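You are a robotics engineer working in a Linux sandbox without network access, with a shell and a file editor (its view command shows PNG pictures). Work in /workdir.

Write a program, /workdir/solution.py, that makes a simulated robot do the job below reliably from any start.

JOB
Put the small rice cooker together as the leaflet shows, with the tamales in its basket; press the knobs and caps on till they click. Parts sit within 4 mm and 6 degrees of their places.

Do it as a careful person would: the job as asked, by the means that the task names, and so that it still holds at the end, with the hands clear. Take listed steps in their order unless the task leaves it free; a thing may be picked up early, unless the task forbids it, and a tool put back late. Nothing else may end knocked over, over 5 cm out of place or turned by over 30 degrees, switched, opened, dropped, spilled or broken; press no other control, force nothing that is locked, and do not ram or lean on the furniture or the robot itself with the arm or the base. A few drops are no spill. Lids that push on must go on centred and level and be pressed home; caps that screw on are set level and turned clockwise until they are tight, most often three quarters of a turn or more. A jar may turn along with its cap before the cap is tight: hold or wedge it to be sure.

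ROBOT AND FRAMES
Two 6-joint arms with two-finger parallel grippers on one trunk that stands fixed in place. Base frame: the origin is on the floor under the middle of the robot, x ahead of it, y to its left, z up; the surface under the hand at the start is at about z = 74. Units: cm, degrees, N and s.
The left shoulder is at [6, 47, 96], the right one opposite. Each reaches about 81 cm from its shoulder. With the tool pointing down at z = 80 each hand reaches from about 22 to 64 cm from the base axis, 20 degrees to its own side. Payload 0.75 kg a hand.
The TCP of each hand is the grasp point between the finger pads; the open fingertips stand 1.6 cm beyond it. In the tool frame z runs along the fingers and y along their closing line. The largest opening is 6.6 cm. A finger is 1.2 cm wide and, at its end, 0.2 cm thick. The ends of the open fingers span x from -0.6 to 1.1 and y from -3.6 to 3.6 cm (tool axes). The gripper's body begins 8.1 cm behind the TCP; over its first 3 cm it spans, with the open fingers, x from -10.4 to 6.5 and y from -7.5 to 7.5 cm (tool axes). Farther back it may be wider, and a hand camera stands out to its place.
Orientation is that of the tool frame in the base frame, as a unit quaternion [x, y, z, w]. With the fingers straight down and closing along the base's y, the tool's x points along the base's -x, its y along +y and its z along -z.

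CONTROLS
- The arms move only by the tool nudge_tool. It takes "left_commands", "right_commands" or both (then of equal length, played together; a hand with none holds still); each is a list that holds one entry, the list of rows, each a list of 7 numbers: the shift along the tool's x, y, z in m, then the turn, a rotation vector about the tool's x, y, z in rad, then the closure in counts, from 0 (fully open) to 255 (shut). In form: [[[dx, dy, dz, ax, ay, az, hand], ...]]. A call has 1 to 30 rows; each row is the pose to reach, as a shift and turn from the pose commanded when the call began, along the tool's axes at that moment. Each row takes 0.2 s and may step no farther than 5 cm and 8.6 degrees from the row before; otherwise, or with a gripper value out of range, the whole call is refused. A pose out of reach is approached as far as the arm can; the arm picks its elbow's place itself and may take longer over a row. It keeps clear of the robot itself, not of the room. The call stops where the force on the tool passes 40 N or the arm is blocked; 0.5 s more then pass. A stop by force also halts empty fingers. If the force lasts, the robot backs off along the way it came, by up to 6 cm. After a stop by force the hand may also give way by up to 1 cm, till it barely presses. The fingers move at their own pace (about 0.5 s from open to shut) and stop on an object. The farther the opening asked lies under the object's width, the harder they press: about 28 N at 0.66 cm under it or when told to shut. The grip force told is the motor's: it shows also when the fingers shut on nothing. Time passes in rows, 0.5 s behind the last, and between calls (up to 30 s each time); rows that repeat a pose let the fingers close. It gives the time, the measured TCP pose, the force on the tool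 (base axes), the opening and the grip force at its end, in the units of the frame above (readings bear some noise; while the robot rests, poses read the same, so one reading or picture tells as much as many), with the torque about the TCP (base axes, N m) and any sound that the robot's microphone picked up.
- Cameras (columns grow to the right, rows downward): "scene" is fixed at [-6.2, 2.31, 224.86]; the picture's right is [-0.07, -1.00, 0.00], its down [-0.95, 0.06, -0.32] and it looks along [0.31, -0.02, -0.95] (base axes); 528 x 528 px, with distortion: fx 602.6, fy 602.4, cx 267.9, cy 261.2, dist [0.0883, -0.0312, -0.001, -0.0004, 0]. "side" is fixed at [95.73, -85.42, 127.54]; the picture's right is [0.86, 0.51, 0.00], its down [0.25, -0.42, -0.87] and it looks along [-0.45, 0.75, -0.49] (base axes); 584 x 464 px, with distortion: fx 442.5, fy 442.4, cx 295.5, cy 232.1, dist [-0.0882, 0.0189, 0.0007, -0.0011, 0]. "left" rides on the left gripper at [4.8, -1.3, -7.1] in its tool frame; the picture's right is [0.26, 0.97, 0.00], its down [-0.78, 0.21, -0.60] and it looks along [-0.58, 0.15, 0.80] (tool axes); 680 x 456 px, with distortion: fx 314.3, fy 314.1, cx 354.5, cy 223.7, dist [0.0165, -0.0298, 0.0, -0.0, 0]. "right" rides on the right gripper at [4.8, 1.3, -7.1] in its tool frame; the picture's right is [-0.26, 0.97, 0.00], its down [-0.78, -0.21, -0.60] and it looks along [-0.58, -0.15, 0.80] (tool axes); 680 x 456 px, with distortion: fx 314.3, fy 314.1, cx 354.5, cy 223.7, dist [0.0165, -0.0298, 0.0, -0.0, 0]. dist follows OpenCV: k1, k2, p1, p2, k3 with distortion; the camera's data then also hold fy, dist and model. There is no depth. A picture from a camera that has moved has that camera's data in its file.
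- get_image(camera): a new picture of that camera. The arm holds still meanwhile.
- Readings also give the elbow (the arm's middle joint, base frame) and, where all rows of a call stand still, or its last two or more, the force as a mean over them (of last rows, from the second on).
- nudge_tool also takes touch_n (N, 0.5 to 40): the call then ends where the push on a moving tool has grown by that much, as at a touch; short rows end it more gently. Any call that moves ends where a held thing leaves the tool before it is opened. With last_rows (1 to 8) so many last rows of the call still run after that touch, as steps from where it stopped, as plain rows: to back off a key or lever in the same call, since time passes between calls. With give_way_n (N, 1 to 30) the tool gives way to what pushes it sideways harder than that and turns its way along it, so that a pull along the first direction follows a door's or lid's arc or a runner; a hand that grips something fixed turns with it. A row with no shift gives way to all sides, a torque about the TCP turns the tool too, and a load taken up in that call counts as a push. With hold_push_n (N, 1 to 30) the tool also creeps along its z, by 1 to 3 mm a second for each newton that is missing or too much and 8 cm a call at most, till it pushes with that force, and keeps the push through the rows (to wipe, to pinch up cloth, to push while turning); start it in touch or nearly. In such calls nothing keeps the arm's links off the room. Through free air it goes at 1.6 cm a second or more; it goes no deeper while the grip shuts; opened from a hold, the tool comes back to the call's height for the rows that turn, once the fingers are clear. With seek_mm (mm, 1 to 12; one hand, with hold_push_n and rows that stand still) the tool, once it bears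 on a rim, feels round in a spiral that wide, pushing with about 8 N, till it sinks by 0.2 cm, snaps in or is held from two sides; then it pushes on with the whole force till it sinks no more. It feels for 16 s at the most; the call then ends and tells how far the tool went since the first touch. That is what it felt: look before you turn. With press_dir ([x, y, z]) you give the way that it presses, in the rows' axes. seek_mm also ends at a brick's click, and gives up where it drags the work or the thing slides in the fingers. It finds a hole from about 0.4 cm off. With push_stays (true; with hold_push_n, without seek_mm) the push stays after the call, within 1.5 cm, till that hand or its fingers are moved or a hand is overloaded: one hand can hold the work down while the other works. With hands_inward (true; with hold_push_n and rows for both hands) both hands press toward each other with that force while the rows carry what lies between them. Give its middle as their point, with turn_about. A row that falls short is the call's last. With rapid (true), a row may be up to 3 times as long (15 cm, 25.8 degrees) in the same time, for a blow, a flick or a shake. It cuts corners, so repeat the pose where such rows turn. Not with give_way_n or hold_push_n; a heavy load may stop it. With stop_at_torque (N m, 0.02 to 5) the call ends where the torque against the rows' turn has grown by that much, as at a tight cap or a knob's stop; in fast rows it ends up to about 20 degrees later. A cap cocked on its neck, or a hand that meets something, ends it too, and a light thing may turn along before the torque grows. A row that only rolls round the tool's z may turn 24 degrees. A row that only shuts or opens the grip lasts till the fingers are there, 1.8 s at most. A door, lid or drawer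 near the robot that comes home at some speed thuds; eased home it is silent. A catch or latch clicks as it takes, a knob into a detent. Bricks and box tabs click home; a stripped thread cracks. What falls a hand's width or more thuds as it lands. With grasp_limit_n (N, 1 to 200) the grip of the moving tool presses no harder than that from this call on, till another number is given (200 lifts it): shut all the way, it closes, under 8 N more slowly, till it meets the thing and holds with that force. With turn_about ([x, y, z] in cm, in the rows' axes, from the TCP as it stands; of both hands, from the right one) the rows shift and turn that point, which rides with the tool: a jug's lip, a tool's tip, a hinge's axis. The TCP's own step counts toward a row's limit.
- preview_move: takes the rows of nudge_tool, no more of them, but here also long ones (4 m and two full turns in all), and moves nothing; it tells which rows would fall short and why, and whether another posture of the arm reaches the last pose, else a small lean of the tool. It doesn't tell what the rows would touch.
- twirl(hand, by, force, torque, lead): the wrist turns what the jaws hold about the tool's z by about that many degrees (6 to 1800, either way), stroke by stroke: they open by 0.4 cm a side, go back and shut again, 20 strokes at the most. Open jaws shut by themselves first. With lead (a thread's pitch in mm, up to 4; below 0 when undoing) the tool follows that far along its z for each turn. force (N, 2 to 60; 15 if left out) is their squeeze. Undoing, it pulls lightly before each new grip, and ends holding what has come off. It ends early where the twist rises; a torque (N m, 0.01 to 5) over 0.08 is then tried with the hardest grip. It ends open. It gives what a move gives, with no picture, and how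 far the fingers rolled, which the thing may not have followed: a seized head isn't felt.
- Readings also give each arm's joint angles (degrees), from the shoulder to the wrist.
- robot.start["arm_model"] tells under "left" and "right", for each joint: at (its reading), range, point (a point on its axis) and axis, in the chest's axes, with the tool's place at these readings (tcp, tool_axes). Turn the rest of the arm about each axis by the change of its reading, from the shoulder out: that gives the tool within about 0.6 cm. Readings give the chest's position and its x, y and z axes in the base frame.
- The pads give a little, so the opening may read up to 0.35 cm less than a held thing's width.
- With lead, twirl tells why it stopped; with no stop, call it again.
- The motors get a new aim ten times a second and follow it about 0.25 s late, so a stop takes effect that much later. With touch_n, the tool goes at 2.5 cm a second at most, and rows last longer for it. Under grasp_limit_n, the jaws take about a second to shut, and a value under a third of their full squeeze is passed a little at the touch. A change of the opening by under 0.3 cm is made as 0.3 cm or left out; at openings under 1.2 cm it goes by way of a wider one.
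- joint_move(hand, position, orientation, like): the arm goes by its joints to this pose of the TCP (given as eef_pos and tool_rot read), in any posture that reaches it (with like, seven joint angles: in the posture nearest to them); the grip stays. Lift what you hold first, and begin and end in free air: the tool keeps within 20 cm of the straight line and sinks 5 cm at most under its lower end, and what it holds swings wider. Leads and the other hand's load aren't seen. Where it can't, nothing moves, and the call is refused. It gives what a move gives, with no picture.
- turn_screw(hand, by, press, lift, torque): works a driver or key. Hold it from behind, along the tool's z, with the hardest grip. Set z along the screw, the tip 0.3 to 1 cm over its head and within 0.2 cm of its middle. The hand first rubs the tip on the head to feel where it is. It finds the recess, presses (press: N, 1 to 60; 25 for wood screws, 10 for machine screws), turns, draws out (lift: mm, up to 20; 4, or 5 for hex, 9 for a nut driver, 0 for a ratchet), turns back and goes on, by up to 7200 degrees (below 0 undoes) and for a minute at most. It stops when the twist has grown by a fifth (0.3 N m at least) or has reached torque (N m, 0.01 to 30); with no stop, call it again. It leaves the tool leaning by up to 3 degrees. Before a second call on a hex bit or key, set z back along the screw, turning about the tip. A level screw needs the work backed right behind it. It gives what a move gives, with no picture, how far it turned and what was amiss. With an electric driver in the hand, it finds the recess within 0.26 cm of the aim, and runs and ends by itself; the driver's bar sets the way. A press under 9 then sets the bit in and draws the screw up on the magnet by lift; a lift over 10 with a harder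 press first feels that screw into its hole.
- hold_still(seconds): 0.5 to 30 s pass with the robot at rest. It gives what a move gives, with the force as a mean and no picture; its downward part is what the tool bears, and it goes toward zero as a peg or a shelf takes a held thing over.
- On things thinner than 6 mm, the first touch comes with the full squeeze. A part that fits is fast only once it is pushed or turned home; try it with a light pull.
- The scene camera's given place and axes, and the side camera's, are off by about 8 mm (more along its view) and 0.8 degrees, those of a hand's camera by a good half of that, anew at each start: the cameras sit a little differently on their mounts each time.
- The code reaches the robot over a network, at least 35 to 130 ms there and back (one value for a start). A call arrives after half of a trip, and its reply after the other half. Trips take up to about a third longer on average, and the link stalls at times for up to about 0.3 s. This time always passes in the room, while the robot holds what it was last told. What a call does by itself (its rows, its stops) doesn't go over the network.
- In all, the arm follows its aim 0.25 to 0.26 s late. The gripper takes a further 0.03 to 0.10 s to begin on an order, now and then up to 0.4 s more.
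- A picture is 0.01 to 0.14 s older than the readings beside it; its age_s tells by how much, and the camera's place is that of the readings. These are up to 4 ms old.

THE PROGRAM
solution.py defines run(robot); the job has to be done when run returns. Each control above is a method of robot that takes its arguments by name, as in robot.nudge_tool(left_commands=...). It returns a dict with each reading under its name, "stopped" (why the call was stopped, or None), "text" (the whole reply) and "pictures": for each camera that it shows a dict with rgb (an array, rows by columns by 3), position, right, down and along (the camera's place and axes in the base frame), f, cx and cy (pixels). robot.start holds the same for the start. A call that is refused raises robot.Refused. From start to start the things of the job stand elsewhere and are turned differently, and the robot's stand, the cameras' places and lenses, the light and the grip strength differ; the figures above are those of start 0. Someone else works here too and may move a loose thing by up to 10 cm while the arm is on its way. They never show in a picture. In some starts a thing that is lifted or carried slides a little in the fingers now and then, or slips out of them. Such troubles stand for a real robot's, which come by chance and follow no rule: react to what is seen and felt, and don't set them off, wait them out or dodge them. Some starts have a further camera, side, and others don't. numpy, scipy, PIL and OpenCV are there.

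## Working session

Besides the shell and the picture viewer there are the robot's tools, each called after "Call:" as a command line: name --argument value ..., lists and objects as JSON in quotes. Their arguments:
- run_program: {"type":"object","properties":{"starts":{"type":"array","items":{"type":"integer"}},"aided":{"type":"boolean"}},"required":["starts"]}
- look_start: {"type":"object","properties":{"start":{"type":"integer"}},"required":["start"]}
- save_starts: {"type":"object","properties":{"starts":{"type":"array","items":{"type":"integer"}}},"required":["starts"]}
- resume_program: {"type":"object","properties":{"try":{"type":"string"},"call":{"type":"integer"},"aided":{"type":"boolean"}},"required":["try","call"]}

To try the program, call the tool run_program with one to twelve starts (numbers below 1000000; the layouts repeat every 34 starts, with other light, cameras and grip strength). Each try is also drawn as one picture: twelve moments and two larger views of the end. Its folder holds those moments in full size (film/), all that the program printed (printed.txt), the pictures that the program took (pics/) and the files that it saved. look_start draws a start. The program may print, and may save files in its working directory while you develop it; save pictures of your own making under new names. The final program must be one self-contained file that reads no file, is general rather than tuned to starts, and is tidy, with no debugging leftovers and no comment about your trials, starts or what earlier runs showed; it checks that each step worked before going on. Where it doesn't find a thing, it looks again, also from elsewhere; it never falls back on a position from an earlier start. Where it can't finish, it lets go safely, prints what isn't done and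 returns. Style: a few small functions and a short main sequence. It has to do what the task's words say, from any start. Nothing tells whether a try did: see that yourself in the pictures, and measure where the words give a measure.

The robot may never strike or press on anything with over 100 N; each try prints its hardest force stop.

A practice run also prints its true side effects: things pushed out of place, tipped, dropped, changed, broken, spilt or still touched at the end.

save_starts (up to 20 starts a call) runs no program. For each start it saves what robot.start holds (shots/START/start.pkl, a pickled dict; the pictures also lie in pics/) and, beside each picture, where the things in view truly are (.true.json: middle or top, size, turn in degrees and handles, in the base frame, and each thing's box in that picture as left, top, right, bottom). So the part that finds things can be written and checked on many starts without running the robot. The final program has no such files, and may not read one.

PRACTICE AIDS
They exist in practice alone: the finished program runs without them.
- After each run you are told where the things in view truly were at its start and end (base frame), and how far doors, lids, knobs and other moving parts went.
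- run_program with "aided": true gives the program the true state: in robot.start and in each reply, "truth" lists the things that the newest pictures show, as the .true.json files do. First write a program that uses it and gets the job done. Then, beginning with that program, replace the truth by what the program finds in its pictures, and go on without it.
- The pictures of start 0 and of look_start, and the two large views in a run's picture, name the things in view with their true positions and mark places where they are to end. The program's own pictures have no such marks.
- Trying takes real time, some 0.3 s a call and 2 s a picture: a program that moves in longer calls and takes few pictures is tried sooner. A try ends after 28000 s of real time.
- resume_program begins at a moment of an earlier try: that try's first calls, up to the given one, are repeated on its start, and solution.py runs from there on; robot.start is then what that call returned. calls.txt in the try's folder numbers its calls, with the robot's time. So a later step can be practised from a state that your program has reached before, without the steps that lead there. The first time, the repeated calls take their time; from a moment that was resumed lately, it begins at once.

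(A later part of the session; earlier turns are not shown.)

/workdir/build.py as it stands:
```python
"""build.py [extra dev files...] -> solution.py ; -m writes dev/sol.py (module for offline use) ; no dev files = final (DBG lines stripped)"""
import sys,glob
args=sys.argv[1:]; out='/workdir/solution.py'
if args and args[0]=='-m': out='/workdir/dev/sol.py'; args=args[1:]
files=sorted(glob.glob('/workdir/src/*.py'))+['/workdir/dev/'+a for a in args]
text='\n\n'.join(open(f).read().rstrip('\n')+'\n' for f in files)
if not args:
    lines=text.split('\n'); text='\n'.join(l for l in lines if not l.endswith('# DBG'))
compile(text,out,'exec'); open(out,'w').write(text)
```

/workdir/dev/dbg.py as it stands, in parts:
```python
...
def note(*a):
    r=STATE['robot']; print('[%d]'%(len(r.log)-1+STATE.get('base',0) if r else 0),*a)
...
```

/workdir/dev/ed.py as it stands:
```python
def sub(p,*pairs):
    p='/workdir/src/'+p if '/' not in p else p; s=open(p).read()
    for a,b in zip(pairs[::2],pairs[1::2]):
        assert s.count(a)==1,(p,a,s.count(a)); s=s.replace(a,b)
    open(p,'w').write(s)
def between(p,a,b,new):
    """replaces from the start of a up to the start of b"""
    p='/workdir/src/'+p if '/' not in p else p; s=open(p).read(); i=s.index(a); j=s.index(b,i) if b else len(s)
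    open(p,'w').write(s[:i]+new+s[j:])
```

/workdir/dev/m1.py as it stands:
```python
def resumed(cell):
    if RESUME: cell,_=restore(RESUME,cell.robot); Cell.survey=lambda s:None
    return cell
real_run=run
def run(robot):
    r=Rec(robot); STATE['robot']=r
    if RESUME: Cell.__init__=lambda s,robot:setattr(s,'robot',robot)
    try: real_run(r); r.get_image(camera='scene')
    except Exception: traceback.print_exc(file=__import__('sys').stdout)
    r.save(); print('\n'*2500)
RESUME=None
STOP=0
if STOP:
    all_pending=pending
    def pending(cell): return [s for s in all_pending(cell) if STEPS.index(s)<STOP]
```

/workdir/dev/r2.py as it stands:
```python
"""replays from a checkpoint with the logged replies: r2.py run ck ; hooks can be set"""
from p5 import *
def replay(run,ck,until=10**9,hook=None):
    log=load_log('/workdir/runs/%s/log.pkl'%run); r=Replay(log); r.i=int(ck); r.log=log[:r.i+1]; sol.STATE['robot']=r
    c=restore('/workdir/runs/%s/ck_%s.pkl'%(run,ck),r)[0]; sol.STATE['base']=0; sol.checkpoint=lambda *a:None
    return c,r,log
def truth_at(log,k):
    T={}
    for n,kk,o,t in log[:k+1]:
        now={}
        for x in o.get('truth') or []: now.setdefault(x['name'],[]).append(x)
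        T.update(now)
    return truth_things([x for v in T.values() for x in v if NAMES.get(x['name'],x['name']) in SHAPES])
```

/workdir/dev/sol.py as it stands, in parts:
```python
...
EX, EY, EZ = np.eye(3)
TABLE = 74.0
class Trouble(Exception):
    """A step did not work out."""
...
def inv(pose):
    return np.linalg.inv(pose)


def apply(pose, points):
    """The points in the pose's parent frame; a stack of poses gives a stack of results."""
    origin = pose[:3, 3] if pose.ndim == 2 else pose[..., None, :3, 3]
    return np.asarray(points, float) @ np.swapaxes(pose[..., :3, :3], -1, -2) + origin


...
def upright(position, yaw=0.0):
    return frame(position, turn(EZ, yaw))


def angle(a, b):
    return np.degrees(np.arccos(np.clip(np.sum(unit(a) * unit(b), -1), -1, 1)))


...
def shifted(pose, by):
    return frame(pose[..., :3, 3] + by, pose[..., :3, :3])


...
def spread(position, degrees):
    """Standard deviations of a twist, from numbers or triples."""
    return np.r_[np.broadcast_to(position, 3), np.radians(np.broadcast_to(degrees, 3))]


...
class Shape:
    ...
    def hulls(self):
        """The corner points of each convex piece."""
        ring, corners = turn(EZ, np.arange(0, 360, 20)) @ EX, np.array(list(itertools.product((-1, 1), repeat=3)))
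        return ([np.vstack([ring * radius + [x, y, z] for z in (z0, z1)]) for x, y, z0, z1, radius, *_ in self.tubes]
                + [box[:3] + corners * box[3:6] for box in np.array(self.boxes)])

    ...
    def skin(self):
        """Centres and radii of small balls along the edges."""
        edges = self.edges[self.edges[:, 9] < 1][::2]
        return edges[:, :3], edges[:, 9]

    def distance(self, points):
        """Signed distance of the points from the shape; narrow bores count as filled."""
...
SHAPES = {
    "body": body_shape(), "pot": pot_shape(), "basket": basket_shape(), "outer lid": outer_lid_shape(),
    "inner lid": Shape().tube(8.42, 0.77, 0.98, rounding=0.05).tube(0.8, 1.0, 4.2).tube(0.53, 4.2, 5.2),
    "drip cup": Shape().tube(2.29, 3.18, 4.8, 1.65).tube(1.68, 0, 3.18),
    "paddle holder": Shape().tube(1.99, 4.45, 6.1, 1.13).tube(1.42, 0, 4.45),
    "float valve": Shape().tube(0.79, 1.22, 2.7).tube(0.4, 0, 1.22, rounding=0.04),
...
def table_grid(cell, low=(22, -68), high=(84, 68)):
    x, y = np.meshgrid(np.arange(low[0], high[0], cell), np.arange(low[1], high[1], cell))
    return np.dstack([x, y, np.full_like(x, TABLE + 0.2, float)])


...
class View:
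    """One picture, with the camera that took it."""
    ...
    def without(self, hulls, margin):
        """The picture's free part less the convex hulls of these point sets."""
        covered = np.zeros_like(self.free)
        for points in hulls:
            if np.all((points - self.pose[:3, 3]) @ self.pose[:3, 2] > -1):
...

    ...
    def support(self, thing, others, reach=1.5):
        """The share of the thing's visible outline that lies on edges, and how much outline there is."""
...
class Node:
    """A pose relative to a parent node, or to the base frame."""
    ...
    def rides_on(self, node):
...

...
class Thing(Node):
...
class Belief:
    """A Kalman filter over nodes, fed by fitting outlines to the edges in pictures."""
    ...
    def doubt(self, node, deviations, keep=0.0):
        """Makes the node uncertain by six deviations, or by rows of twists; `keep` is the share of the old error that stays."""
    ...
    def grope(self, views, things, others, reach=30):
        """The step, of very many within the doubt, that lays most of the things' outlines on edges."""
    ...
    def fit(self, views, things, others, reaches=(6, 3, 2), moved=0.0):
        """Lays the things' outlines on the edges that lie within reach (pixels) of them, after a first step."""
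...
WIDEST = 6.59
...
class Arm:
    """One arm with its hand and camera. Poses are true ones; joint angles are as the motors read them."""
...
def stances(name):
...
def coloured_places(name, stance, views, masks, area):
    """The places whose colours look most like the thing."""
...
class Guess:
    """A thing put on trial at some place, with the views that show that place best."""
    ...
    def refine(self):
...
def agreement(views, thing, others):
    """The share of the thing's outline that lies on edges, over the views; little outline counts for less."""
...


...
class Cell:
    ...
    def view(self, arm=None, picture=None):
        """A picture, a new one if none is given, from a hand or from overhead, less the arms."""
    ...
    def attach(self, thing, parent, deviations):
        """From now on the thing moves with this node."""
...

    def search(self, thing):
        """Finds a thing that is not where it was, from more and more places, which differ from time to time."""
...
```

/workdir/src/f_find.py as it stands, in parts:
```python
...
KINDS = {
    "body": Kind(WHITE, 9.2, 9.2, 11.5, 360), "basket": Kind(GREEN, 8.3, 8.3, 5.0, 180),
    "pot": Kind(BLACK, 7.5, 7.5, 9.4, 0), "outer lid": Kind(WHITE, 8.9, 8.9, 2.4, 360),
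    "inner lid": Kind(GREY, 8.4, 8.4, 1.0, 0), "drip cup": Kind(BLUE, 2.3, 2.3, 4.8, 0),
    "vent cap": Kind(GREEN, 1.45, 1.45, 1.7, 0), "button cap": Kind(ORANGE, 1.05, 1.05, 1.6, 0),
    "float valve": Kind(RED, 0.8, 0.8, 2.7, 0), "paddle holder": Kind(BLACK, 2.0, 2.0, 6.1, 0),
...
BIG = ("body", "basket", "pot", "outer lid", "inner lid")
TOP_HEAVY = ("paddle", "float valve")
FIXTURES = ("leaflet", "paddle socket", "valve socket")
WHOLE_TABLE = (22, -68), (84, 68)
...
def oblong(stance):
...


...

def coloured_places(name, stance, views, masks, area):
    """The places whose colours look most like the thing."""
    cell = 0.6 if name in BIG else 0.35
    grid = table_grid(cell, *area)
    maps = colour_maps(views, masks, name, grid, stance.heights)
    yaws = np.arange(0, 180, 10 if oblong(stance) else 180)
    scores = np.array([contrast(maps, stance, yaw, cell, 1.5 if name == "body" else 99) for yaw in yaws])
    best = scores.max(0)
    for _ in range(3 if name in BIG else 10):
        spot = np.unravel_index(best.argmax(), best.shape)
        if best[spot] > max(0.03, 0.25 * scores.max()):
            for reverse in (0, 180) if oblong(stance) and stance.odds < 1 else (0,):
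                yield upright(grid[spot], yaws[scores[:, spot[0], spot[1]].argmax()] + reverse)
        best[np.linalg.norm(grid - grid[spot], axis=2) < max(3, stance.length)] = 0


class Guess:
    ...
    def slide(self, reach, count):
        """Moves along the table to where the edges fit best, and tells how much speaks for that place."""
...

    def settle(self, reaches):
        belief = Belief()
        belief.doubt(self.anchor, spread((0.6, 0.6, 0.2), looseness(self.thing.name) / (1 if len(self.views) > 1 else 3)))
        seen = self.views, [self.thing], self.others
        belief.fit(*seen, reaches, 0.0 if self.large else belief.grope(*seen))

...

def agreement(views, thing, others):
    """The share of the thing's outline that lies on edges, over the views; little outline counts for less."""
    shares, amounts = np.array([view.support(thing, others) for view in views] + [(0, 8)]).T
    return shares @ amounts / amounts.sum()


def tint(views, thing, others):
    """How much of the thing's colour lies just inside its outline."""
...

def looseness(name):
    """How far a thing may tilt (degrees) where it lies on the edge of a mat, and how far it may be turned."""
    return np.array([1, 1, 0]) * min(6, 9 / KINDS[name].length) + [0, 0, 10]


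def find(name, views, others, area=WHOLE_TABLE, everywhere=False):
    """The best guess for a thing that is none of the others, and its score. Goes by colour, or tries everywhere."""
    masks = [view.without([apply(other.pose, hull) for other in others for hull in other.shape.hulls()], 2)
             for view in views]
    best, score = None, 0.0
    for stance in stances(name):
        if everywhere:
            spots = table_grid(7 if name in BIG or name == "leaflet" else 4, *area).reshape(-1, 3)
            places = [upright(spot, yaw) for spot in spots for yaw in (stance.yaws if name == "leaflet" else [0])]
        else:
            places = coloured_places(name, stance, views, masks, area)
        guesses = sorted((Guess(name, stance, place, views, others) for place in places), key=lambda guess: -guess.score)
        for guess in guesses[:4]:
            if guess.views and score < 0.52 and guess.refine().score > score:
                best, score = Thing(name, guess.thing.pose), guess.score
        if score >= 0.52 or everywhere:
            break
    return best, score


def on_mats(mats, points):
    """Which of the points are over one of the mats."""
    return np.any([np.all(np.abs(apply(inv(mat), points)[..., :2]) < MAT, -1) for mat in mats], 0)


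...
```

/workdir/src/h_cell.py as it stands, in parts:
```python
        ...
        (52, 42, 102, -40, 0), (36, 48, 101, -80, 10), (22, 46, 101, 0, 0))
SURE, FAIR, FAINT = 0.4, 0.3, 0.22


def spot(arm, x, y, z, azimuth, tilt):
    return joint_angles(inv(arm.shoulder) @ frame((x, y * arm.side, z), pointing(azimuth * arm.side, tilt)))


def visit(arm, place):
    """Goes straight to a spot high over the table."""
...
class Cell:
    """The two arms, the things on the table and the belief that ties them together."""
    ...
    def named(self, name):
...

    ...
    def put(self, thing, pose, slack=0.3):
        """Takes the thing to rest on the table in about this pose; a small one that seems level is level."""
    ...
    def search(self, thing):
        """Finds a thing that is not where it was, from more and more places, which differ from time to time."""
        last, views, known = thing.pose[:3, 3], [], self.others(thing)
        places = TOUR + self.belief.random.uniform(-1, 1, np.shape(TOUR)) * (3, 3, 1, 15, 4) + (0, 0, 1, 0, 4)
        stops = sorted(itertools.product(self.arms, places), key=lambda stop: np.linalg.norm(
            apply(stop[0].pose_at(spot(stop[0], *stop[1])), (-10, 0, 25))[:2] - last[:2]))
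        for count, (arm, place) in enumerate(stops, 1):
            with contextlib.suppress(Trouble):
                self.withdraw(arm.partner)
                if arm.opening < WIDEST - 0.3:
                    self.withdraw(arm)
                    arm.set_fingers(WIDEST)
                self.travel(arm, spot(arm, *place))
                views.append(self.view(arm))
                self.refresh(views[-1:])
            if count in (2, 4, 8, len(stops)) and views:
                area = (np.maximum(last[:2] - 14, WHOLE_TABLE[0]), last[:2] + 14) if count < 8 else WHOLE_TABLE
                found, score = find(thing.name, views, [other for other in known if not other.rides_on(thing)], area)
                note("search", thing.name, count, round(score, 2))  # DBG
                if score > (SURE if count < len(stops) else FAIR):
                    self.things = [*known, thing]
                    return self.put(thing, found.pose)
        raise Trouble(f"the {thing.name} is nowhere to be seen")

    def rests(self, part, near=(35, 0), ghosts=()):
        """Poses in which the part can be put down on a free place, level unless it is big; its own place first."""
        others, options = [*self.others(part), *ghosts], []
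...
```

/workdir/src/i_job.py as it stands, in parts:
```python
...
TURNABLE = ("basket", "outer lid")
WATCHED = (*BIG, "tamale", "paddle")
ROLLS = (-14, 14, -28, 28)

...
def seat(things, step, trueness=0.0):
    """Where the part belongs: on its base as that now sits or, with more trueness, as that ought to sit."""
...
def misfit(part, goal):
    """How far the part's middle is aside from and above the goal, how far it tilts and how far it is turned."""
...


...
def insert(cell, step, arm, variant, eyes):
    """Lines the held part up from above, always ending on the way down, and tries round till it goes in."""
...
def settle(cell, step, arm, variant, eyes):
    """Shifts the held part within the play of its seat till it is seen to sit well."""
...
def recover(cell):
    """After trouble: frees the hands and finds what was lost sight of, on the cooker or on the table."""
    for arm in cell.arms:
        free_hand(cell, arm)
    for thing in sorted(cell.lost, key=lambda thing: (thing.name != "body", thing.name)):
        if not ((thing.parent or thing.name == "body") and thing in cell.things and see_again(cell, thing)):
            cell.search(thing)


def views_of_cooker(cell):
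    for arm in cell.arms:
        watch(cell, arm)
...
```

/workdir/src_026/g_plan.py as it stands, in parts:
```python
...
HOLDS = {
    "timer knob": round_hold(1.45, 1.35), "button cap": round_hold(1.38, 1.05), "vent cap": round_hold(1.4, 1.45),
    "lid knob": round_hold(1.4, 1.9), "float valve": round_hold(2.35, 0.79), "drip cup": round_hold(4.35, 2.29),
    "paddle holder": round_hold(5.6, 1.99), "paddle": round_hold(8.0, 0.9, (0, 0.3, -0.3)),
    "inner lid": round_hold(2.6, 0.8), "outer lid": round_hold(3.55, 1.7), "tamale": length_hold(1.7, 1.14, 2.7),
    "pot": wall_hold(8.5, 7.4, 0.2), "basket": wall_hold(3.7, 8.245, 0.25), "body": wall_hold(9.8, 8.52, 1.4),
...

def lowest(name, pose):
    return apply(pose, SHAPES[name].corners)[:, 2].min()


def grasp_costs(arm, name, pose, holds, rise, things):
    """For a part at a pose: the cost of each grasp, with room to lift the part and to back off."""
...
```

```bash
cd /workdir/dev; cat > u2.py <<'E'
from r2 import *
import time
def load(run):
    out=[]
    for name,V,O,area,i in pickle.load(open('/workdir/dev/sv/search_%s.pk'%run,'rb')):
        views=[]
        for rgb,free,pose,f,cc,dist in V:
            v=View(dict(rgb=rgb,f=f[0],fy=f[1],cx=cc[0],cy=cc[1],dist=dist),Node(pose)); v.free=free; views.append(v)
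        out.append((name,views,[Thing(n,p) for n,p in O],area))
    return out
if __name__=='__main__':
  for name,views,others,area in load('027_start221'):
    masks=[view.without([apply(other.pose, hull) for other in others for hull in other.shape.hulls()], 2) for view in views]
    st=stances(name)[0]
    for place in coloured_places(name,st,views,masks,area):
        g=Guess(name,st,place,views,others)
        if not g.views: continue
        s0=g.refine().score; p0=g.thing.pose[:3,3]; t=time.time(); res=[]
        g.anchor.local=shifted(place,EZ)
        for scale in (1,.5,.2):
            b=Belief(); b.doubt(g.anchor,scale*spread(1.2,(9,9,1)))
            seen=g.views,[g.thing],g.others
            b.fit(*seen,(5,3),b.grope(*seen)); res.append(round(agreement(g.views,g.thing,g.others),2))
        print(len(views),place[:2,3],round(s0,2),p0,res,apply(g.thing.pose,(0,0,4.7)),angle(g.thing.pose[:3,2],EZ).round(),round(time.time()-t,1))
E
OMP_NUM_THREADS=1 python u2.py
```

```text
2 [54.82 33.26] 0.24 [52.03 30.83 74.56] [np.float64(0.39), np.float64(0.67), np.float64(0.67)] [51.71 31.51 80.08] 12.0 0.2
2 [45.22 38.66] 0.17 [47.03 35.38 74.23] [np.float64(0.27), np.float64(0.26), np.float64(0.26)] [44.69 37.85 79.02] 11.0 0.1
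2 [41.62 32.06] 0.15 [39.88 32.8  74.1 ] [np.float64(0.26), np.float64(0.26), np.float64(0.26)] [40.53 32.76 78.  ] 6.0 0.1
4 [51.82 30.86] 0.28 [51.6  30.62 74.42] [np.float64(0.67), np.float64(0.67), np.float64(0.67)] [51.7  31.53 80.09] 12.0 0.3
4 [56.02 38.66] 0.08 [59.28 35.75 74.16] [np.float64(0.08), np.float64(0.09), np.float64(0.09)] [57.38 37.99 80.7 ] 4.0 0.2
4 [45.22 38.66] 0.17 [47.03 35.38 74.23] [np.float64(0.27), np.float64(0.26), np.float64(0.26)] [44.69 37.85 79.02] 11.0 0.1
8 [52. 31.] 0.25 [51.74 31.07 74.48] [np.float64(0.66), np.float64(0.66), np.float64(0.66)] [51.64 31.57 80.17] 12.0 0.5
8 [45.4 38.2] 0.13 [46.94 35.58 74.09] [np.float64(0.24), np.float64(0.22), np.float64(0.23)] [44.72 37.82 79.15] 16.0 0.2
8 [44.2 27.4] 0.15 [40.55 30.32 74.27] [np.float64(0.13), np.float64(0.13), np.float64(0.13)] [44.26 26.57 78.2 ] 9.0 0.3
14 [52. 31.] 0.25 [51.74 31.07 74.48] [np.float64(0.66), np.float64(0.66), np.float64(0.66)] [51.64 31.57 80.17] 12.0 0.5
14 [47.2 37. ] 0.16 [49.16 36.53 74.59] [np.float64(0.17), np.float64(0.18), np.float64(0.18)] [48.06 35.52 78.23] 14.0 0.4
14 [ 22.  -37.4] 0.03 [ 21.9  -35.96  74.15] [np.float64(0.14), np.float64(0.13), np.float64(0.14)] [ 20.52 -36.7   79.69] 13.0 0.2
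```

```bash
cd /workdir/dev; OMP_NUM_THREADS=1 timeout 500 python q8.py
```

```text
012_start18 MOVE@221 inner lid r36->43 d7
012_start8 MOVE@210 inner lid r35->38 d9
013_start18 MOVE@289 vent cap r72->79 d7
014_start53 MOVE@39 timer knob r43->45 d6
015_start25 MOVE@198 tamale r45->40 d6; SLIP@287 inner lid [36.6, -45.9, 78.7]->[36.9, -46.0, 77.0] T0 foot74.4
015_start4 MOVE@56 body r65->69 d8
016_start15 SLIP@224 tamale [31.3, 16.5, 77.0]->[31.1, 16.3, 75.5] T0 foot74.4
016_start2 MOVE@39 body r55->55 d5
016_start28 MOVE@384 paddle holder r42->40 d4; MOVE@386 paddle holder r38->37 d2
017_start10 MOVE@39 body r62->66 d6; MOVE@41 body r66->68 d4
017_start38 MOVE@485 drip cup r56->52 d6
018_start16 MOVE@85 pot r56->53 d6
018_start3 MOVE@39 timer knob r51->54 d7
019_start18 MOVE@427 vent cap r72->68 d9
019_start25 MOVE@242 tamale r49->55 d6
019_start26 MOVE@39 timer knob r43->39 d6
019_start27 MOVE@127 basket r60->54 d7
019_start6 MOVE@94 outer lid r35->36 d3
023_start100 MOVE@64 button cap r47->51 d6
023_start82 MOVE@39 body r61->67 d9
023_start93 MOVE@129 basket r53->50 d7
023_start94 MOVE@268 tamale r40->46 d6
024_start160 MOVE@40 timer knob r59->55 d4
024_start162 SLIP@201 tamale [36.1, 20.8, 77.2]->[43.7, 14.3, 75.5] T0 foot74.4
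024_start163 SLIP@228 tamale [36.5, 25.4, 77.3]->[38.6, 22.1, 75.5] T0 foot74.4
024_start167 MOVE@39 body r62->65 d6
026_start205 MOVE@64 button cap r57->52 d6; MOVE@67 button cap r51->50 d2
026_start210 MOVE@39 body r62->61 d7; SLIP@181 basket [62.2, -21.3, 78.5]->[65.1, -21.9, 76.8] T3 foot73.9
027_start208 SLIP@219 tamale [47.3, 33.1, 84.3]->[49.9, 26.2, 75.5] T180 foot74.4
027_start215 SLIP@314 inner lid [40.2, -53.1, 78.5]->[47.3, -47.8, 77.0] T0 foot74.4; SLIP@369 outer lid [39.5, 35.3, 78.0]->[42.5, 32.6, 76.4] T0 foot74.4
027_start221 SLIP@181 pot [56.8, 31.9, 80.2]->[51.7, 31.4, 80.3] T12 foot74.2
027_start222 MOVE@330 vent cap r72->74 d6
```

```bash
cd /workdir; cp -r src src_027; python - <<'E'
import sys; sys.path.insert(0,'dev')
from ed import *
between('f_find.py','    def settle(self, reaches):','def agreement(','''    def settle(self, deviations, reaches, widely=True):
        belief = Belief()
        belief.doubt(self.anchor, deviations)
        seen = self.views, [self.thing], self.others
        belief.fit(*seen, reaches, belief.grope(*seen) if widely else 0.0)

    def judge(self):
        middle = apply(self.thing.pose, [[0, 0, min(KINDS[self.thing.name].height / 2, 3)]])
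        apart = all(other.shape.distance(apply(inv(other.pose), middle))[0] > 0 for other in self.others)
        seen = self.views, self.thing, self.others
        return apart * self.stance.odds * agreement(*seen) - max(0.25 - tint(*seen), 0)

    def refine(self):
        """Fits the thing as it rests on the table, and tells its score."""
        deviations = spread((0.6, 0.6, 0.2), looseness(self.thing.name) / (1 if len(self.views) > 1 else 3))
        self.settle(deviations, (7, 4) if self.large else (4,), not self.large)
        place, turns = self.anchor.local, []
        for yaw in [0] if oblong(self.stance) or self.thing.name == "leaflet" else self.stance.yaws:
            self.anchor.local = place @ upright((0, 0, 0), yaw)
            turns.append((self.slide(0, 1) if self.large else self.slide(1, 11), self.anchor.local))
        self.anchor.local = max(turns, key=lambda option: option[0])[1]
        self.settle(deviations, (5, 3, 2), not self.large)
        return self.judge()

    def lean(self):
        """Fits the thing as it may rest on a neighbour, aslant and higher up, and tells its score."""
        self.anchor.local = shifted(self.anchor.local, EZ)
        for scale in (1, 1, 1, 0.5, 0.2):
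            self.settle(scale * spread(1.2, 9), (5, 3))
        seen = sum(view.support(self.thing, self.others)[1] > 10 for view in self.views)
        return 0.8 * self.judge() * (seen > 1 and lowest(self.thing.name, self.thing.pose) > TABLE - 0.5)


''')
between('f_find.py','def find(name','def on_mats','''def find(name, views, others, area=WHOLE_TABLE, everywhere=False, fallen=False, level=0.0):
    """The best guess for a thing that is none of the others, and its score. Goes by colour, or tries everywhere."""
    hulls = [apply(other.pose, hull) for other in others for hull in other.shape.hulls() if not level]
    masks, best, score = [view.without(hulls, 2) for view in views], None, 0.0
    for stance in stances(name):
        if everywhere:
            spots = table_grid(7 if name in BIG or name == "leaflet" else 4, *area).reshape(-1, 3)
            places = [upright(spot, yaw) for spot in spots for yaw in (stance.yaws if name == "leaflet" else [0])]
        else:
            places = coloured_places(name, stance, views, masks, area, level)
        guesses = sorted((Guess(name, stance, place, views, others) for place in places), key=lambda guess: -guess.score)
        for guess in guesses[:4]:
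            for fit in (guess.refine, guess.lean)[:1 + fallen]:
                if guess.views and score < 0.52 and (result := fit()) > score:
                    best, score = Thing(name, guess.thing.pose), result
        if score >= 0.52 or everywhere:
            break
    return best, score


''')
sub('f_find.py','def coloured_places(name, stance, views, masks, area):\n    """The places whose colours look most like the thing."""','def coloured_places(name, stance, views, masks, area, level):\n    """The places, this high over the table, whose colours look most like the thing."""',
'grid = table_grid(cell, *area)\n    maps','grid = table_grid(cell, *area) + level * EZ\n    maps',
'def looseness(name):','def lowest(name, pose):\n    return apply(pose, SHAPES[name].corners)[:, 2].min()\n\n\ndef looseness(name):')
sub('g_plan.py','def lowest(name, pose):\n    return apply(pose, SHAPES[name].corners)[:, 2].min()\n\n\n','')
between('h_cell.py','            if count in (2, 4, 8, len(stops)) and views:','        raise Trouble(f"the {thing.name} is nowhere','''            if count in (2, 4, 8, len(stops)) and views:
                areas = [(around(last, 14) if count < 8 else WHOLE_TABLE, 0.0)]
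                areas += [(around(body.pose[:3, 3], 10), level) for body in self.named("body") if count > 2 for level in levels]
                present = [other for other in known if not other.rides_on(thing)]
                found, score = max((find(thing.name, views, present, area, fallen=thing.name in WATCHED, level=level)
                                    for area, level in areas), key=lambda option: option[1])
                note("search", thing.name, count, round(score, 2), found and found.pose[:3, 3], found and angle(found.pose[:3, 2], EZ).round())  # DBG
                if score > (SURE if count < len(stops) else FAIR):
                    self.things = [*known, thing]
                    return self.put(thing, found.pose)
''')
sub('h_cell.py','        last, views, known = thing.pose[:3, 3], [], self.others(thing)\n','        last, views, known = thing.pose[:3, 3], [], self.others(thing)\n        levels = FALLS.get(thing.name, ())\n',
'SURE, FAIR, FAINT = 0.4, 0.3, 0.22\n','''SURE, FAIR, FAINT = 0.4, 0.3, 0.22
# The heights over the table at which a part may lie that has fallen on the cooker.
FALLS = {"pot": (4.5, 11), "basket": (12.5,), "tamale": (14,), "inner lid": (17,), "outer lid": (17.5,)}


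def around(point, reach):
    return np.maximum(point[:2] - reach, WHOLE_TABLE[0]), point[:2] + reach
''')
sub('i_job.py','WATCHED = (*BIG, "tamale", "paddle")\n','')
sub('f_find.py','TOP_HEAVY = (','WATCHED = (*BIG, "tamale", "paddle")\nTOP_HEAVY = (')
E
cat > dev/drop.py <<'E'
import random as _random
_send=Arm.send; _done={}; _rng=_random.Random()
DROPS=("pot","basket","tamale","inner lid","outer lid")
def send(self,poses,**options):
    part=self.held
    if part is not None and part.name in DROPS and id(part) not in _done and len(poses)>=6 and _travel[0] and _rng.random()<0.6:
        _done[id(part)]=1; k=_rng.randint(1,max(1,int(len(poses)*0.7))); robot=self.robot; grip=self.grip
        wide=float(np.clip(255*(1-(HOLDS[part.name].width+2.5)/WIDEST),0,255))
        class Drop:
            Refused=robot.Refused
            def nudge_tool(s,**kw):
                key=self.name+'_commands'; rows=kw[key][0][:k+1]
                for r in rows[k-1:]: r[6]=wide
                return robot.nudge_tool(**{key:[rows]})
        self.robot=Drop()
        try: _send(self,poses)
        finally: self.robot=robot
        self.drift,self.bias=np.zeros(6),np.zeros(6)
        note('DROP',part.name,'row',k,'of',len(poses),part.pose[:3,3])
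        raise Trouble('dropped on purpose')
    return _send(self,poses,**options)
Arm.send=send
_travel=[0]; _tr=Cell.travel
def travel(self,arm,goal):
    _travel[0]=1
    try: return _tr(self,arm,goal)
    finally: _travel[0]=0
Cell.travel=travel
E
python build.py -m rec.py dbg.py; cd dev; cat > u3.py <<'E'
from u2 import *
for name,views,others,area in load('027_start221'):
    t=time.time(); f,s=find(name,views,others,area,fallen=True); print(len(views),round(s,2),f.pose[:3,3],angle(f.pose[:3,2],EZ),time.time()-t)
    body=[o for o in others if o.name=='body'][0]
    for n in FALLS:
      for l in FALLS[n]:
        t=time.time(); f,s=find(n,views,others,around(body.pose[:3,3],10),fallen=True,level=l); print('   ',n,l,round(s,2),f and f.pose[:3,3],round(time.time()-t,1))
    for n in ('pot','basket','inner lid','outer lid','tamale'):
        oth=[o for o in others if not(o.name==n and (n!='tamale' or o is [x for x in others if x.name==n][0]))]
        f,s=find(n,views,others,area,fallen=True); f2,s2=find(n,views,oth,WHOLE_TABLE,fallen=True); print('   absent',n,round(s,2),f and f.pose[:3,3],'present',round(s2,2),f2 and f2.pose[:3,3],f2 and angle(f2.pose[:3,2],EZ).round())
E
OMP_NUM_THREADS=1 python u3.py
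```

```text
2 0.54 [50.75 31.47 75.47] 11.869987988874552 0.4359419345855713
    pot 4.5 0.34 [44.33 14.47 78.48] 0.5
    pot 11 0.05 [44.69 10.37 85.21] 0.4
    basket 12.5 0.08 [45.35 13.47 86.56] 1.1
    tamale 14 0.0 None 0.5
    inner lid 17 0.17 [36.16 10.53 91.41] 0.7
    outer lid 17.5 0.09 [40.11 13.17 91.86] 1.4
   absent pot 0.54 [50.75 31.47 75.47] present 0.22 [49.31 34.03 77.63] 19.0
   absent basket 0.0 None present 0.31 [ 55.53 -16.54  74.08] 0.0
   absent inner lid 0.0 None present 0.22 [ 36.82 -17.83  74.15] 0.0
   absent outer lid 0.0 None present 0.73 [41.44 44.75 74.23] 0.0
   absent tamale 0.1 [42.88 21.56 74.24] present 0.32 [42.75 23.97 74.29] 0.0
4 0.55 [50.74 31.51 75.49] 11.803843844799413 0.658930778503418
    pot 4.5 0.4 [46.36  9.03 75.95] 1.9
    pot 11 0.14 [36.78  5.46 83.23] 1.5
    basket 12.5 0.13 [49.24 -3.84 84.97] 4.5
    tamale 14 0.05 [51.14  9.36 88.2 ] 2.4
    inner lid 17 0.1 [36.02  2.27 91.15] 1.5
    outer lid 17.5 0.31 [41.05 18.48 94.63] 4.2
   absent pot 0.55 [50.74 31.51 75.49] present 0.55 [50.74 31.51 75.49] 12.0
   absent basket 0.0 None present 0.42 [ 55.34 -15.84  74.22] 1.0
   absent inner lid 0.0 None present 0.15 [20.52 21.76 74.33] 0.0
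   absent outer lid 0.0 None present 0.73 [41.44 44.75 74.23] 0.0
   absent tamale 0.03 [58.95  9.44 74.27] present 0.29 [42.51 27.07 74.25] 0.0
8 0.53 [50.67 31.55 75.57] 11.9242626167452 1.0558011531829834
    pot 4.5 0.41 [46.46  8.99 75.97] 2.4
    pot 11 0.03 [46.16  9.16 84.16] 1.7
    basket 12.5 0.19 [33.92 -4.07 86.82] 7.0
    tamale 14 0.01 [50.69 10.6  88.69] 4.4
    inner lid 17 0.13 [48.99 19.87 90.39] 4.7
    outer lid 17.5 0.13 [39.16 14.15 93.33] 7.4
   absent pot 0.53 [50.67 31.55 75.57] present 0.53 [50.67 31.55 75.57] 12.0
   absent basket 0.0 None present 0.57 [ 55.51 -16.21  74.06] 1.0
   absent inner lid 0.08 [18.74 -6.07 74.24] present 0.08 [18.74 -6.07 74.24] 1.0
   absent outer lid 0.09 [ 20.56 -12.2   74.33] present 0.75 [41.42 44.75 74.22] 0.0
   absent tamale 0.17 [62.43 56.11 74.  ] present 0.28 [42.51 27.07 74.25] 0.0
14 0.53 [50.66 31.55 75.57] 11.925436865136776 1.2254679203033447
    pot 4.5 0.41 [46.45  8.99 75.98] 2.7
    pot 11 0.07 [46.75  9.08 84.14] 1.8
    basket 12.5 0.03 [32.9  -3.62 87.07] 5.3
    tamale 14 0.0 None 1.9
    inner lid 17 0.11 [52.15 18.85 91.86] 5.7
    outer lid 17.5 0.11 [58.05 13.37 90.94] 11.2
   absent pot 0.53 [50.66 31.55 75.57] present 0.53 [50.66 31.55 75.57] 12.0
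   absent basket 0.0 None present 0.66 [ 55.42 -16.15  74.25] 1.0
   absent inner lid 0.09 [ 76.81 -65.08  73.83] present 0.61 [ 36.5  -36.64  74.3 ] 0.0
   absent outer lid 0.04 [ 20.49 -12.14  74.3 ] present 0.64 [41.42 44.75 74.22] 0.0
   absent tamale 0.08 [60.18 57.46 74.11] present 0.08 [60.18 57.46 74.11] 0.0
```

```bash
cd /workdir; python - <<'E'
import sys; sys.path.insert(0,'dev')
from ed import *
between('f_find.py','    def judge(self):','    def refine(self):','''    def judge(self):
        """The fit's score, less what speaks against it: another colour, or a place that is taken."""
        def depth(points, others):
            return -min((other.shape.distance(apply(inv(other.pose) @ self.thing.pose, points)).min() for other in others), default=1)

        seen, cooker = (self.views, self.thing, self.others), [other for other in self.others if other.parent or other.name == "body"]
        apart = depth([[0, 0, min(KINDS[self.thing.name].height / 2, 3)]], self.others) < 0
        clash = depth(self.thing.shape.skin[0], cooker) > 0.45
        return apart * self.stance.odds * agreement(*seen) - max(0.25 - tint(*seen), 0) - 0.2 * clash

''')
E
python build.py -m rec.py dbg.py; cd dev; OMP_NUM_THREADS=1 python u3.py | grep -E "^[0-9]|pot"; cat s3.py
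```

```text
2 0.54 [50.75 31.47 75.47] 11.869987988874552 0.46733570098876953
    pot 4.5 0.14 [44.33 14.47 78.48] 0.5
    pot 11 0.05 [44.69 10.37 85.21] 0.5
   absent pot 0.54 [50.75 31.47 75.47] present 0.22 [49.31 34.03 77.63] 19.0
4 0.55 [50.74 31.51 75.49] 11.803843844799413 0.6617164611816406
    pot 4.5 0.24 [46.36  9.03 75.95] 1.8
    pot 11 0.14 [36.78  5.46 83.23] 1.8
   absent pot 0.55 [50.74 31.51 75.49] present 0.55 [50.74 31.51 75.49] 12.0
8 0.53 [50.67 31.55 75.57] 11.9242626167452 1.3699078559875488
    pot 4.5 0.25 [46.46  8.99 75.97] 2.8
    pot 11 0.03 [46.16  9.16 84.16] 2.2
   absent pot 0.53 [50.67 31.55 75.57] present 0.53 [50.67 31.55 75.57] 12.0
14 0.53 [50.66 31.55 75.57] 11.925436865136776 1.4180335998535156
    pot 4.5 0.25 [46.45  8.99 75.98] 2.8
    pot 11 0.07 [46.75  9.08 84.14] 2.1
   absent pot 0.53 [50.66 31.55 75.57] present 0.53 [50.66 31.55 75.57] 12.0
"""features of true and false finds over the cached surveys"""
from s2 import *
def feats(views,t,others):
    mid=t.pose[:3,3]+EZ; vs=sorted((v for v in views if v.shows(v.project(mid))),key=lambda v:np.linalg.norm(v.pose[:3,3]-mid)/v.focal[0])[:5]
    A=[]
    for v in vs:
        pts,px,n,w=v.outline(t,others); k=w==1
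        if k.sum()>3:
            d=np.maximum(0.3*v.focal[0]/np.linalg.norm(pts[k]-v.pose[:3,3],axis=1),2.5)[:,None]; col=KINDS[t.name].colour
            L=[np.exp(-.5*np.square((sample(v.colours,px[k]+s*d*n[k])-col[0])/col[1]).sum(-1)) for s in(-1,1)]
            A.append(np.c_[L[0],L[1]])
    A=np.vstack(A) if A else np.zeros((1,2))
    return [agreement(vs,t,others),A[:,0].mean(),A[:,1].mean(),max([agreement([v],t,others) for v in vs],default=0),len(A)]
def one(run):
    views,things,T=load(run); out=[]
    off=[t for t in things if t.name=='body'][0].pose[:3,3]-[t for t in T if t.name=='body'][0].pose[:3,3]
    def rec(name,t,s):
        c=apply(t.pose,EZ*KINDS[name].height/2); e=min([np.linalg.norm(c-off-x.raw['centre']-(turn(EZ,x.raw['yaw'])@[.15,2.7,0])*(name=='body')) for x in T if x.name==name],default=0)
        out.append((run,name,e,s,*feats(views,t,things),t.pose[2,2],*c))
    for t in things: rec(t.name,t,0)
    t,s=find('leaflet',views,things,((64,-36),(86,50)),True); things.append(t)
    for name in (*KINDS,'tamale','tamale'):
        if name not in BIG and name!='leaflet':
            t,s=find(name,views,things)
            if t: rec(name,t,s)
            if s>.25: things.append(t)
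    for name in KINDS:
        if name not in FIXTURES:
            t,s=find(name,views,things)
            if t: rec(name,t,s); out[-1]=(run,name,99,*out[-1][3:])
    return out
if __name__=='__main__':
    k=int(sys.argv[1]); R=[]
    for run in RUNS()[k::2]: R+=one(run)
    pickle.dump(R,open('/tmp/feat%d.pkl'%k,'wb'))
```

```bash
cd /workdir; python - <<'E'
import sys; sys.path.insert(0,'dev')
from ed import *
sub('i_job.py','''            cell.search(thing)

''','''            cell.search(thing)
            if thing.step and thing.pose[2, 3] > TABLE + 3 and misfit(thing, seat(cell.things, thing.step))[0] < 9:
                cell.attach(thing, cell.named(thing.step.base)[0], spread(0.2, 1.5))

''')
E
python build.py rec.py dbg.py drop.py m1.py
```

```text
(no output)
```

Call:
run_program --starts '[223,224,225,226,227,228]' --aided true

```text
start 223: the program ran to its end; ended at 1976 s after 957 calls; force stops 0; side effects: none; picture: runs/028_start223/film.png
truly, at the start (base frame, cm): small cooker body middle [47.7, -0.7, 79.7], turned -88.0 degrees; small inner pot middle [54.8, 23.6, 79.1], turned -87.0 degrees; steamer basket middle [62.7, -24.8, 76.9], turned 169.0 degrees; tamale middle [29.7, 19.2, 75.4], turned 95.0 degrees; tamale middle [37.8, 19.3, 75.5], turned -87.0 degrees; tamale middle [42.9, 19.5, 75.5], turned -87.0 degrees; inner lid middle [39.2, -42.4, 77.0], turned 86.0 degrees; outer lid middle [38.8, 36.2, 76.4], turned -87.0 degrees; float valve middle [60.1, 44.9, 75.7], turned -56.0 degrees; drip cup middle [34.3, -23.4, 76.8], turned 2.0 degrees; paddle holder middle [30.5, -3.6, 77.0], turned -12.0 degrees; rice paddle middle [55.5, -44.1, 82.9], turned 41.0 degrees; lid knob middle [51.8, 35.6,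 75.5], turned 152.0 degrees; vent cap middle [53.7, -53.8, 74.8], turned -57.0 degrees; timer knob middle [31.0, -12.4, 74.9], turned 30.0 degrees; button cap middle [65.1, 41.9, 74.8], turned -160.0 degrees
truly, at the end (base frame, cm): small cooker body middle [47.8, -0.8, 79.7], turned -88.0 degrees; small inner pot middle [50.5, -0.9, 82.7], turned -35.0 degrees; steamer basket middle [50.3, -0.9, 89.1], turned 93.0 degrees; tamale middle [54.4, -0.6, 89.3], turned -86.0 degrees; tamale middle [50.3, -1.0, 89.0], turned -86.0 degrees; tamale middle [46.0, -1.2, 89.0], turned 93.0 degrees; inner lid middle [59.1, -18.1, 76.9], turned -28.0 degrees; outer lid middle [38.8, 36.2, 76.4], turned -87.0 degrees; float valve middle [60.1, 44.9, 75.7], turned -56.0 degrees; drip cup middle [34.3, -23.4, 76.8], turned 2.0 degrees; paddle holder middle [30.5, -3.6, 77.0], turned -12.0 degrees; rice paddle middle [55.5, -44.1, 82.9], turned 41.0 degrees; lid knob middle [51.8, 35.6, 75.5], turned 152.0 degrees; vent cap middle [53.7, -53.8, 74.8], turned -57.0 degrees; timer knob middle [37.5, 1.2, 78.9], turned -56.0 degrees; button cap middle [37.7, -4.0, 78.8], turned 123.0 degrees

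start 224: the program ran to its end; ended at 1342 s after 817 calls; force stops 0; side effects: none; picture: runs/028_start224/film.png
truly, at the start (base frame, cm): small cooker body middle [46.4, -1.6, 79.7], turned -94.0 degrees; small inner pot middle [55.4, 22.0, 79.1], turned -90.0 degrees; steamer basket middle [61.3, -29.9, 76.9], turned 179.0 degrees; tamale middle [31.6, 16.5, 75.5], turned 132.0 degrees; tamale middle [38.2, 18.5, 75.5], turned -90.0 degrees; tamale middle [43.3, 18.5, 75.5], turned -90.0 degrees; inner lid middle [41.7, -48.8, 77.0], turned -98.0 degrees; outer lid middle [36.4, 43.3, 76.3], turned 30.0 degrees; float valve middle [37.3, 24.8, 75.7], turned -18.0 degrees; drip cup middle [32.7, -24.5, 76.8], turned -54.0 degrees; paddle holder middle [40.4, -28.2, 77.4], turned 6.0 degrees; rice paddle middle [66.2, -54.1, 82.5], turned 139.0 degrees; lid knob middle [60.9, 49.6, 75.1], turned -44.0 degrees; vent cap middle [56.1, -43.8, 75.2], turned 92.0 degrees; timer knob middle [28.0, -35.1, 74.9], turned 109.0 degrees; button cap middle [63.8, 10.0, 74.8], turned 106.0 degrees
truly, at the end (base frame, cm): small cooker body middle [46.4, -1.6, 79.7], turned -94.0 degrees; small inner pot middle [48.9, -1.9, 82.7], turned -55.0 degrees; steamer basket middle [48.8, -1.9, 89.1], turned -93.0 degrees; tamale middle [49.0, -2.0, 89.0], turned 87.0 degrees; tamale middle [44.8, -1.7, 89.0], turned -94.0 degrees; tamale middle [53.3, -2.1, 89.0], turned -93.0 degrees; inner lid middle [48.9, -2.1, 93.5], turned 23.0 degrees; outer lid middle [48.9, -2.0, 93.1], turned -92.0 degrees; float valve middle [49.1, 3.5, 93.6], turned -119.0 degrees; drip cup middle [41.3, 7.9, 81.6], turned 2.0 degrees; paddle holder middle [40.1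, -10.8, 80.9], turned -93.0 degrees; rice paddle middle [40.2, -10.9, 86.9], turned -47.0 degrees; lid knob middle [48.9, -2.1, 96.2], turned -137.0 degrees; vent cap middle [48.7, -7.5, 94.4], turned 102.0 degrees; timer knob middle [36.4, 1.4, 78.9], turned 15.0 degrees; button cap middle [36.1, -3.8, 78.8], turned 131.0 degrees

start 225: the program ran to its end; ended at 1171 s after 742 calls; force stops 0; side effects: none; picture: runs/028_start225/film.png
truly, at the start (base frame, cm): small cooker body middle [47.0, -0.8, 79.7], turned -90.0 degrees; small inner pot middle [55.9, 22.2, 79.1], turned -91.0 degrees; steamer basket middle [56.1, -28.0, 76.9], turned -91.0 degrees; tamale middle [33.5, 19.3, 75.5], turned -91.0 degrees; tamale middle [38.6, 19.2, 75.5], turned -91.0 degrees; tamale middle [43.7, 19.1, 75.5], turned -91.0 degrees; inner lid middle [40.2, -41.3, 77.0], turned -91.0 degrees; outer lid middle [37.6, 45.4, 76.3], turned -141.0 degrees; drip cup middle [30.9, -26.5, 76.7], turned 127.0 degrees; paddle holder middle [53.1, -42.9, 77.4], turned 112.0 degrees; rice paddle middle [41.7, -27.8, 82.9], turned 29.0 degrees; lid knob middle [56.9, 54.4, 75.1], turned -75.0 degrees; vent cap middle [64.8, -49.7, 75.1], turned 83.0 degrees; timer knob middle [30.1, 1.9, 74.9], turned -162.0 degrees; button cap middle [41.0, 28.0, 75.2], turned -10.0 degrees; pot mat middle [48.1, 29.4, 74.7], turned -91.0 degrees
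truly, at the end (base frame, cm): small cooker body middle [46.9, -0.7, 79.7], turned -91.0 degrees; small inner pot middle [49.7, -1.1, 82.7], turned -50.0 degrees; steamer basket middle [49.6, -1.0, 89.1], turned -93.0 degrees; tamale middle [49.7, -1.3, 89.0], turned -93.0 degrees; tamale middle [45.5, -1.0, 89.0], turned -92.0 degrees; tamale middle [53.9, -1.1, 89.0], turned -93.0 degrees; inner lid middle [49.6, -1.0, 93.5], turned -43.0 degrees; outer lid middle [49.6, -0.9, 93.1], turned -90.0 degrees; float valve middle [49.6, 4.6, 93.6], turned -104.0 degrees; drip cup middle [41.4, 8.6, 81.6], turned -143.0 degrees; paddle holder middle [41.0, -10.1, 80.9], turned 24.0 degrees; rice paddle middle [41.0, -10.0, 86.9], turned -43.0 degrees; lid knob middle [49.6, -1.0, 96.2], turned 120.0 degrees; vent cap middle [49.6, -6.4, 94.4], turned 113.0 degrees; timer knob middle [36.8, 1.9, 78.9], turned 111.0 degrees; button cap middle [36.7, -3.3, 78.8], turned -99.0 degrees

start 226: the program ran to its end; ended at 4509 s after 2058 calls; force stops 0; side effects: sc tamale0 on the floor; picture: runs/028_start226/film.png
truly, at the start (base frame, cm): small cooker body middle [53.6, -0.9, 79.7], turned -85.0 degrees; small inner pot middle [59.5, 23.8, 79.1], turned -87.0 degrees; steamer basket middle [67.6, -26.7, 76.9], turned -74.0 degrees; tamale middle [35.2, 9.6, 75.1], turned 88.0 degrees; tamale middle [42.5, 19.5, 75.5], turned -87.0 degrees; tamale middle [47.6, 19.7, 75.5], turned -87.0 degrees; inner lid middle [42.7, -49.0, 77.0], turned -139.0 degrees; outer lid middle [43.5, 36.4, 76.4], turned -87.0 degrees; float valve middle [55.8, 45.7, 75.7], turned -59.0 degrees; drip cup middle [34.7, -20.3, 76.6], turned -141.0 degrees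; paddle holder middle [42.1, -18.9, 77.4], turned 74.0 degrees; rice paddle middle [53.3, -23.9, 82.9], turned -75.0 degrees; lid knob middle [64.2, 50.5, 75.1], turned -101.0 degrees; vent cap middle [58.8, -51.2, 74.8], turned 160.0 degrees; timer knob middle [36.4, -11.9, 74.9], turned -58.0 degrees; button cap middle [59.1, 41.1, 75.2], turned 56.0 degrees
truly, at the end (base frame, cm): small cooker body middle [45.5, -4.0, 79.7], turned -99.0 degrees; small inner pot middle [48.1, -4.5, 82.7], turned 175.0 degrees; steamer basket middle [48.2, -4.6, 89.1], turned -98.0 degrees; tamale middle [27.1, 55.8, 1.1], turned -25.0 degrees; tamale middle [42.5, 19.5, 75.5], turned -87.0 degrees; tamale middle [47.6, 19.7, 75.5], turned -87.0 degrees; inner lid middle [42.7, -49.0, 77.0], turned -139.0 degrees; outer lid middle [43.5, 36.4, 76.4], turned -87.0 degrees; float valve middle [55.8, 45.7, 75.7], turned -59.0 degrees; drip cup middle [34.7, -20.3, 76.6], turned -141.0 degrees; paddle holder middle [42.1, -18.9, 77.4], turned 74.0 degrees; rice paddle middle [53.3, -23.9, 82.9], turned -75.0 degrees; lid knob middle [64.2, 50.5, 75.1], turned -101.0 degrees; vent cap middle [58.8, -51.2, 74.8], turned 160.0 degrees; timer knob middle [35.8, -0.1, 78.9], turned -96.0 degrees; button cap middle [35.0, -5.2, 78.8], turned 7.0 degrees

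start 227: the program ran to its end; ended at 276 s after 166 calls; force stops 0; side effects: none; picture: runs/028_start227/film.png
truly, at the start (base frame, cm): small cooker body middle [47.5, -1.4, 79.7], turned -88.0 degrees; small inner pot middle [54.9, 22.5, 79.1], turned -89.0 degrees; steamer basket middle [72.0, -27.4, 76.7], turned 1.0 degrees; tamale middle [28.8, 6.4, 75.1], turned -86.0 degrees; tamale middle [37.8, 18.6, 75.5], turned -89.0 degrees; tamale middle [42.9, 18.7, 75.5], turned -89.0 degrees; inner lid middle [41.0, -40.0, 77.0], turned -95.0 degrees; outer lid middle [39.2, 35.6, 76.4], turned -89.0 degrees; float valve middle [60.9, 52.2, 75.3], turned -149.0 degrees; drip cup middle [44.6, -18.3, 76.8], turned 12.0 degrees; paddle holder middle [54.4, -45.2, 77.4], turned -59.0 degrees; rice paddle middle [57.1, -35.9, 82.9], turned -179.0 degrees; lid knob middle [60.8, 36.3, 75.5], turned -120.0 degrees; vent cap middle [63.8, -49.8, 75.2], turned 25.0 degrees; timer knob middle [28.1, -28.4, 74.9], turned -71.0 degrees; button cap middle [54.9, 42.0, 75.2], turned -46.0 degrees
truly, at the end (base frame, cm): small cooker body middle [47.5, -1.4, 79.7], turned -88.0 degrees; small inner pot middle [63.2, 13.8, 81.8], turned -27.0 degrees; steamer basket middle [72.0, -27.4, 76.7], turned 1.0 degrees; tamale middle [28.8, 6.4, 75.1], turned -86.0 degrees; tamale middle [37.8, 18.6, 75.5], turned -89.0 degrees; tamale middle [42.9, 18.7, 75.5], turned -89.0 degrees; inner lid middle [41.0, -40.0, 77.0], turned -95.0 degrees; outer lid middle [39.3, 35.6, 76.4], turned -89.0 degrees; float valve middle [60.9, 52.2, 75.3], turned -149.0 degrees; drip cup middle [44.6, -18.3, 76.8], turned 12.0 degrees; paddle holder middle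 [54.4, -45.2, 77.4], turned -59.0 degrees; rice paddle middle [57.1, -35.9, 82.9], turned -179.0 degrees; lid knob middle [60.8, 36.3, 75.5], turned -120.0 degrees; vent cap middle [63.8, -49.8, 75.2], turned 25.0 degrees; timer knob middle [37.2, 0.7, 78.9], turned -161.0 degrees; button cap middle [37.3, -4.5, 78.8], turned -133.0 degrees

start 228: the program ran to its end; ended at 1452 s after 798 calls; force stops 0; side effects: sc lid was dropped, not set down; sc pot was dropped, not set down; sc tamale1 was dropped, not set down; picture: runs/028_start228/film.png
truly, at the start (base frame, cm): small cooker body middle [53.0, 4.9, 79.7], turned -89.0 degrees; small inner pot middle [60.4, 27.0, 79.1], turned -90.0 degrees; steamer basket middle [71.8, -19.9, 76.9], turned -111.0 degrees; tamale middle [35.4, 17.9, 75.4], turned 61.0 degrees; tamale middle [43.2, 23.5, 75.5], turned -90.0 degrees; tamale middle [48.3, 23.5, 75.5], turned -90.0 degrees; inner lid middle [52.7, -45.3, 76.9], turned -95.0 degrees; outer lid middle [45.0, 40.4, 76.4], turned -90.0 degrees; float valve middle [64.9, 52.1, 75.3], turned -100.0 degrees; drip cup middle [35.4, -7.4, 76.4], turned 94.0 degrees; paddle holder middle [34.8, 5.4, 77.0], turned 64.0 degrees; rice paddle middle [45.9, -16.9, 82.9], turned 143.0 degrees; lid knob middle [61.0, 46.7, 75.5], turned 93.0 degrees; vent cap middle [44.3, -31.9, 75.2], turned -142.0 degrees; timer knob middle [55.5, -14.7, 75.3], turned 86.0 degrees; button cap middle [45.9, 56.3, 74.8], turned 46.0 degrees
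truly, at the end (base frame, cm): small cooker body middle [53.0, 4.9, 79.7], turned -89.0 degrees; small inner pot middle [55.7, 4.8, 82.7], turned -76.0 degrees; steamer basket middle [55.6, 4.8, 89.1], turned -92.0 degrees; tamale middle [59.9, 4.6, 89.0], turned 91.0 degrees; tamale middle [55.5, 4.8, 89.0], turned -90.0 degrees; tamale middle [51.3, 5.0, 89.0], turned -91.0 degrees; inner lid middle [55.6, 4.6, 93.5], turned 31.0 degrees; outer lid middle [55.6, 4.6, 93.9], turned -86.0 degrees; float valve middle [55.3, 10.1, 93.9], turned 176.0 degrees; drip cup middle [35.4, -7.4, 76.4], turned 94.0 degrees; paddle holder middle [34.8, 5.4, 77.0], turned 64.0 degrees; rice paddle middle [45.9, -16.9, 82.9], turned 143.0 degrees; lid knob middle [61.0, 46.7, 75.5], turned 93.0 degrees; vent cap middle [44.3, -31.9, 75.2], turned -142.0 degrees; timer knob middle [42.8, 7.2, 78.9], turned 17.0 degrees; button cap middle [42.8, 2.0, 78.8], turned -43.0 degrees
```

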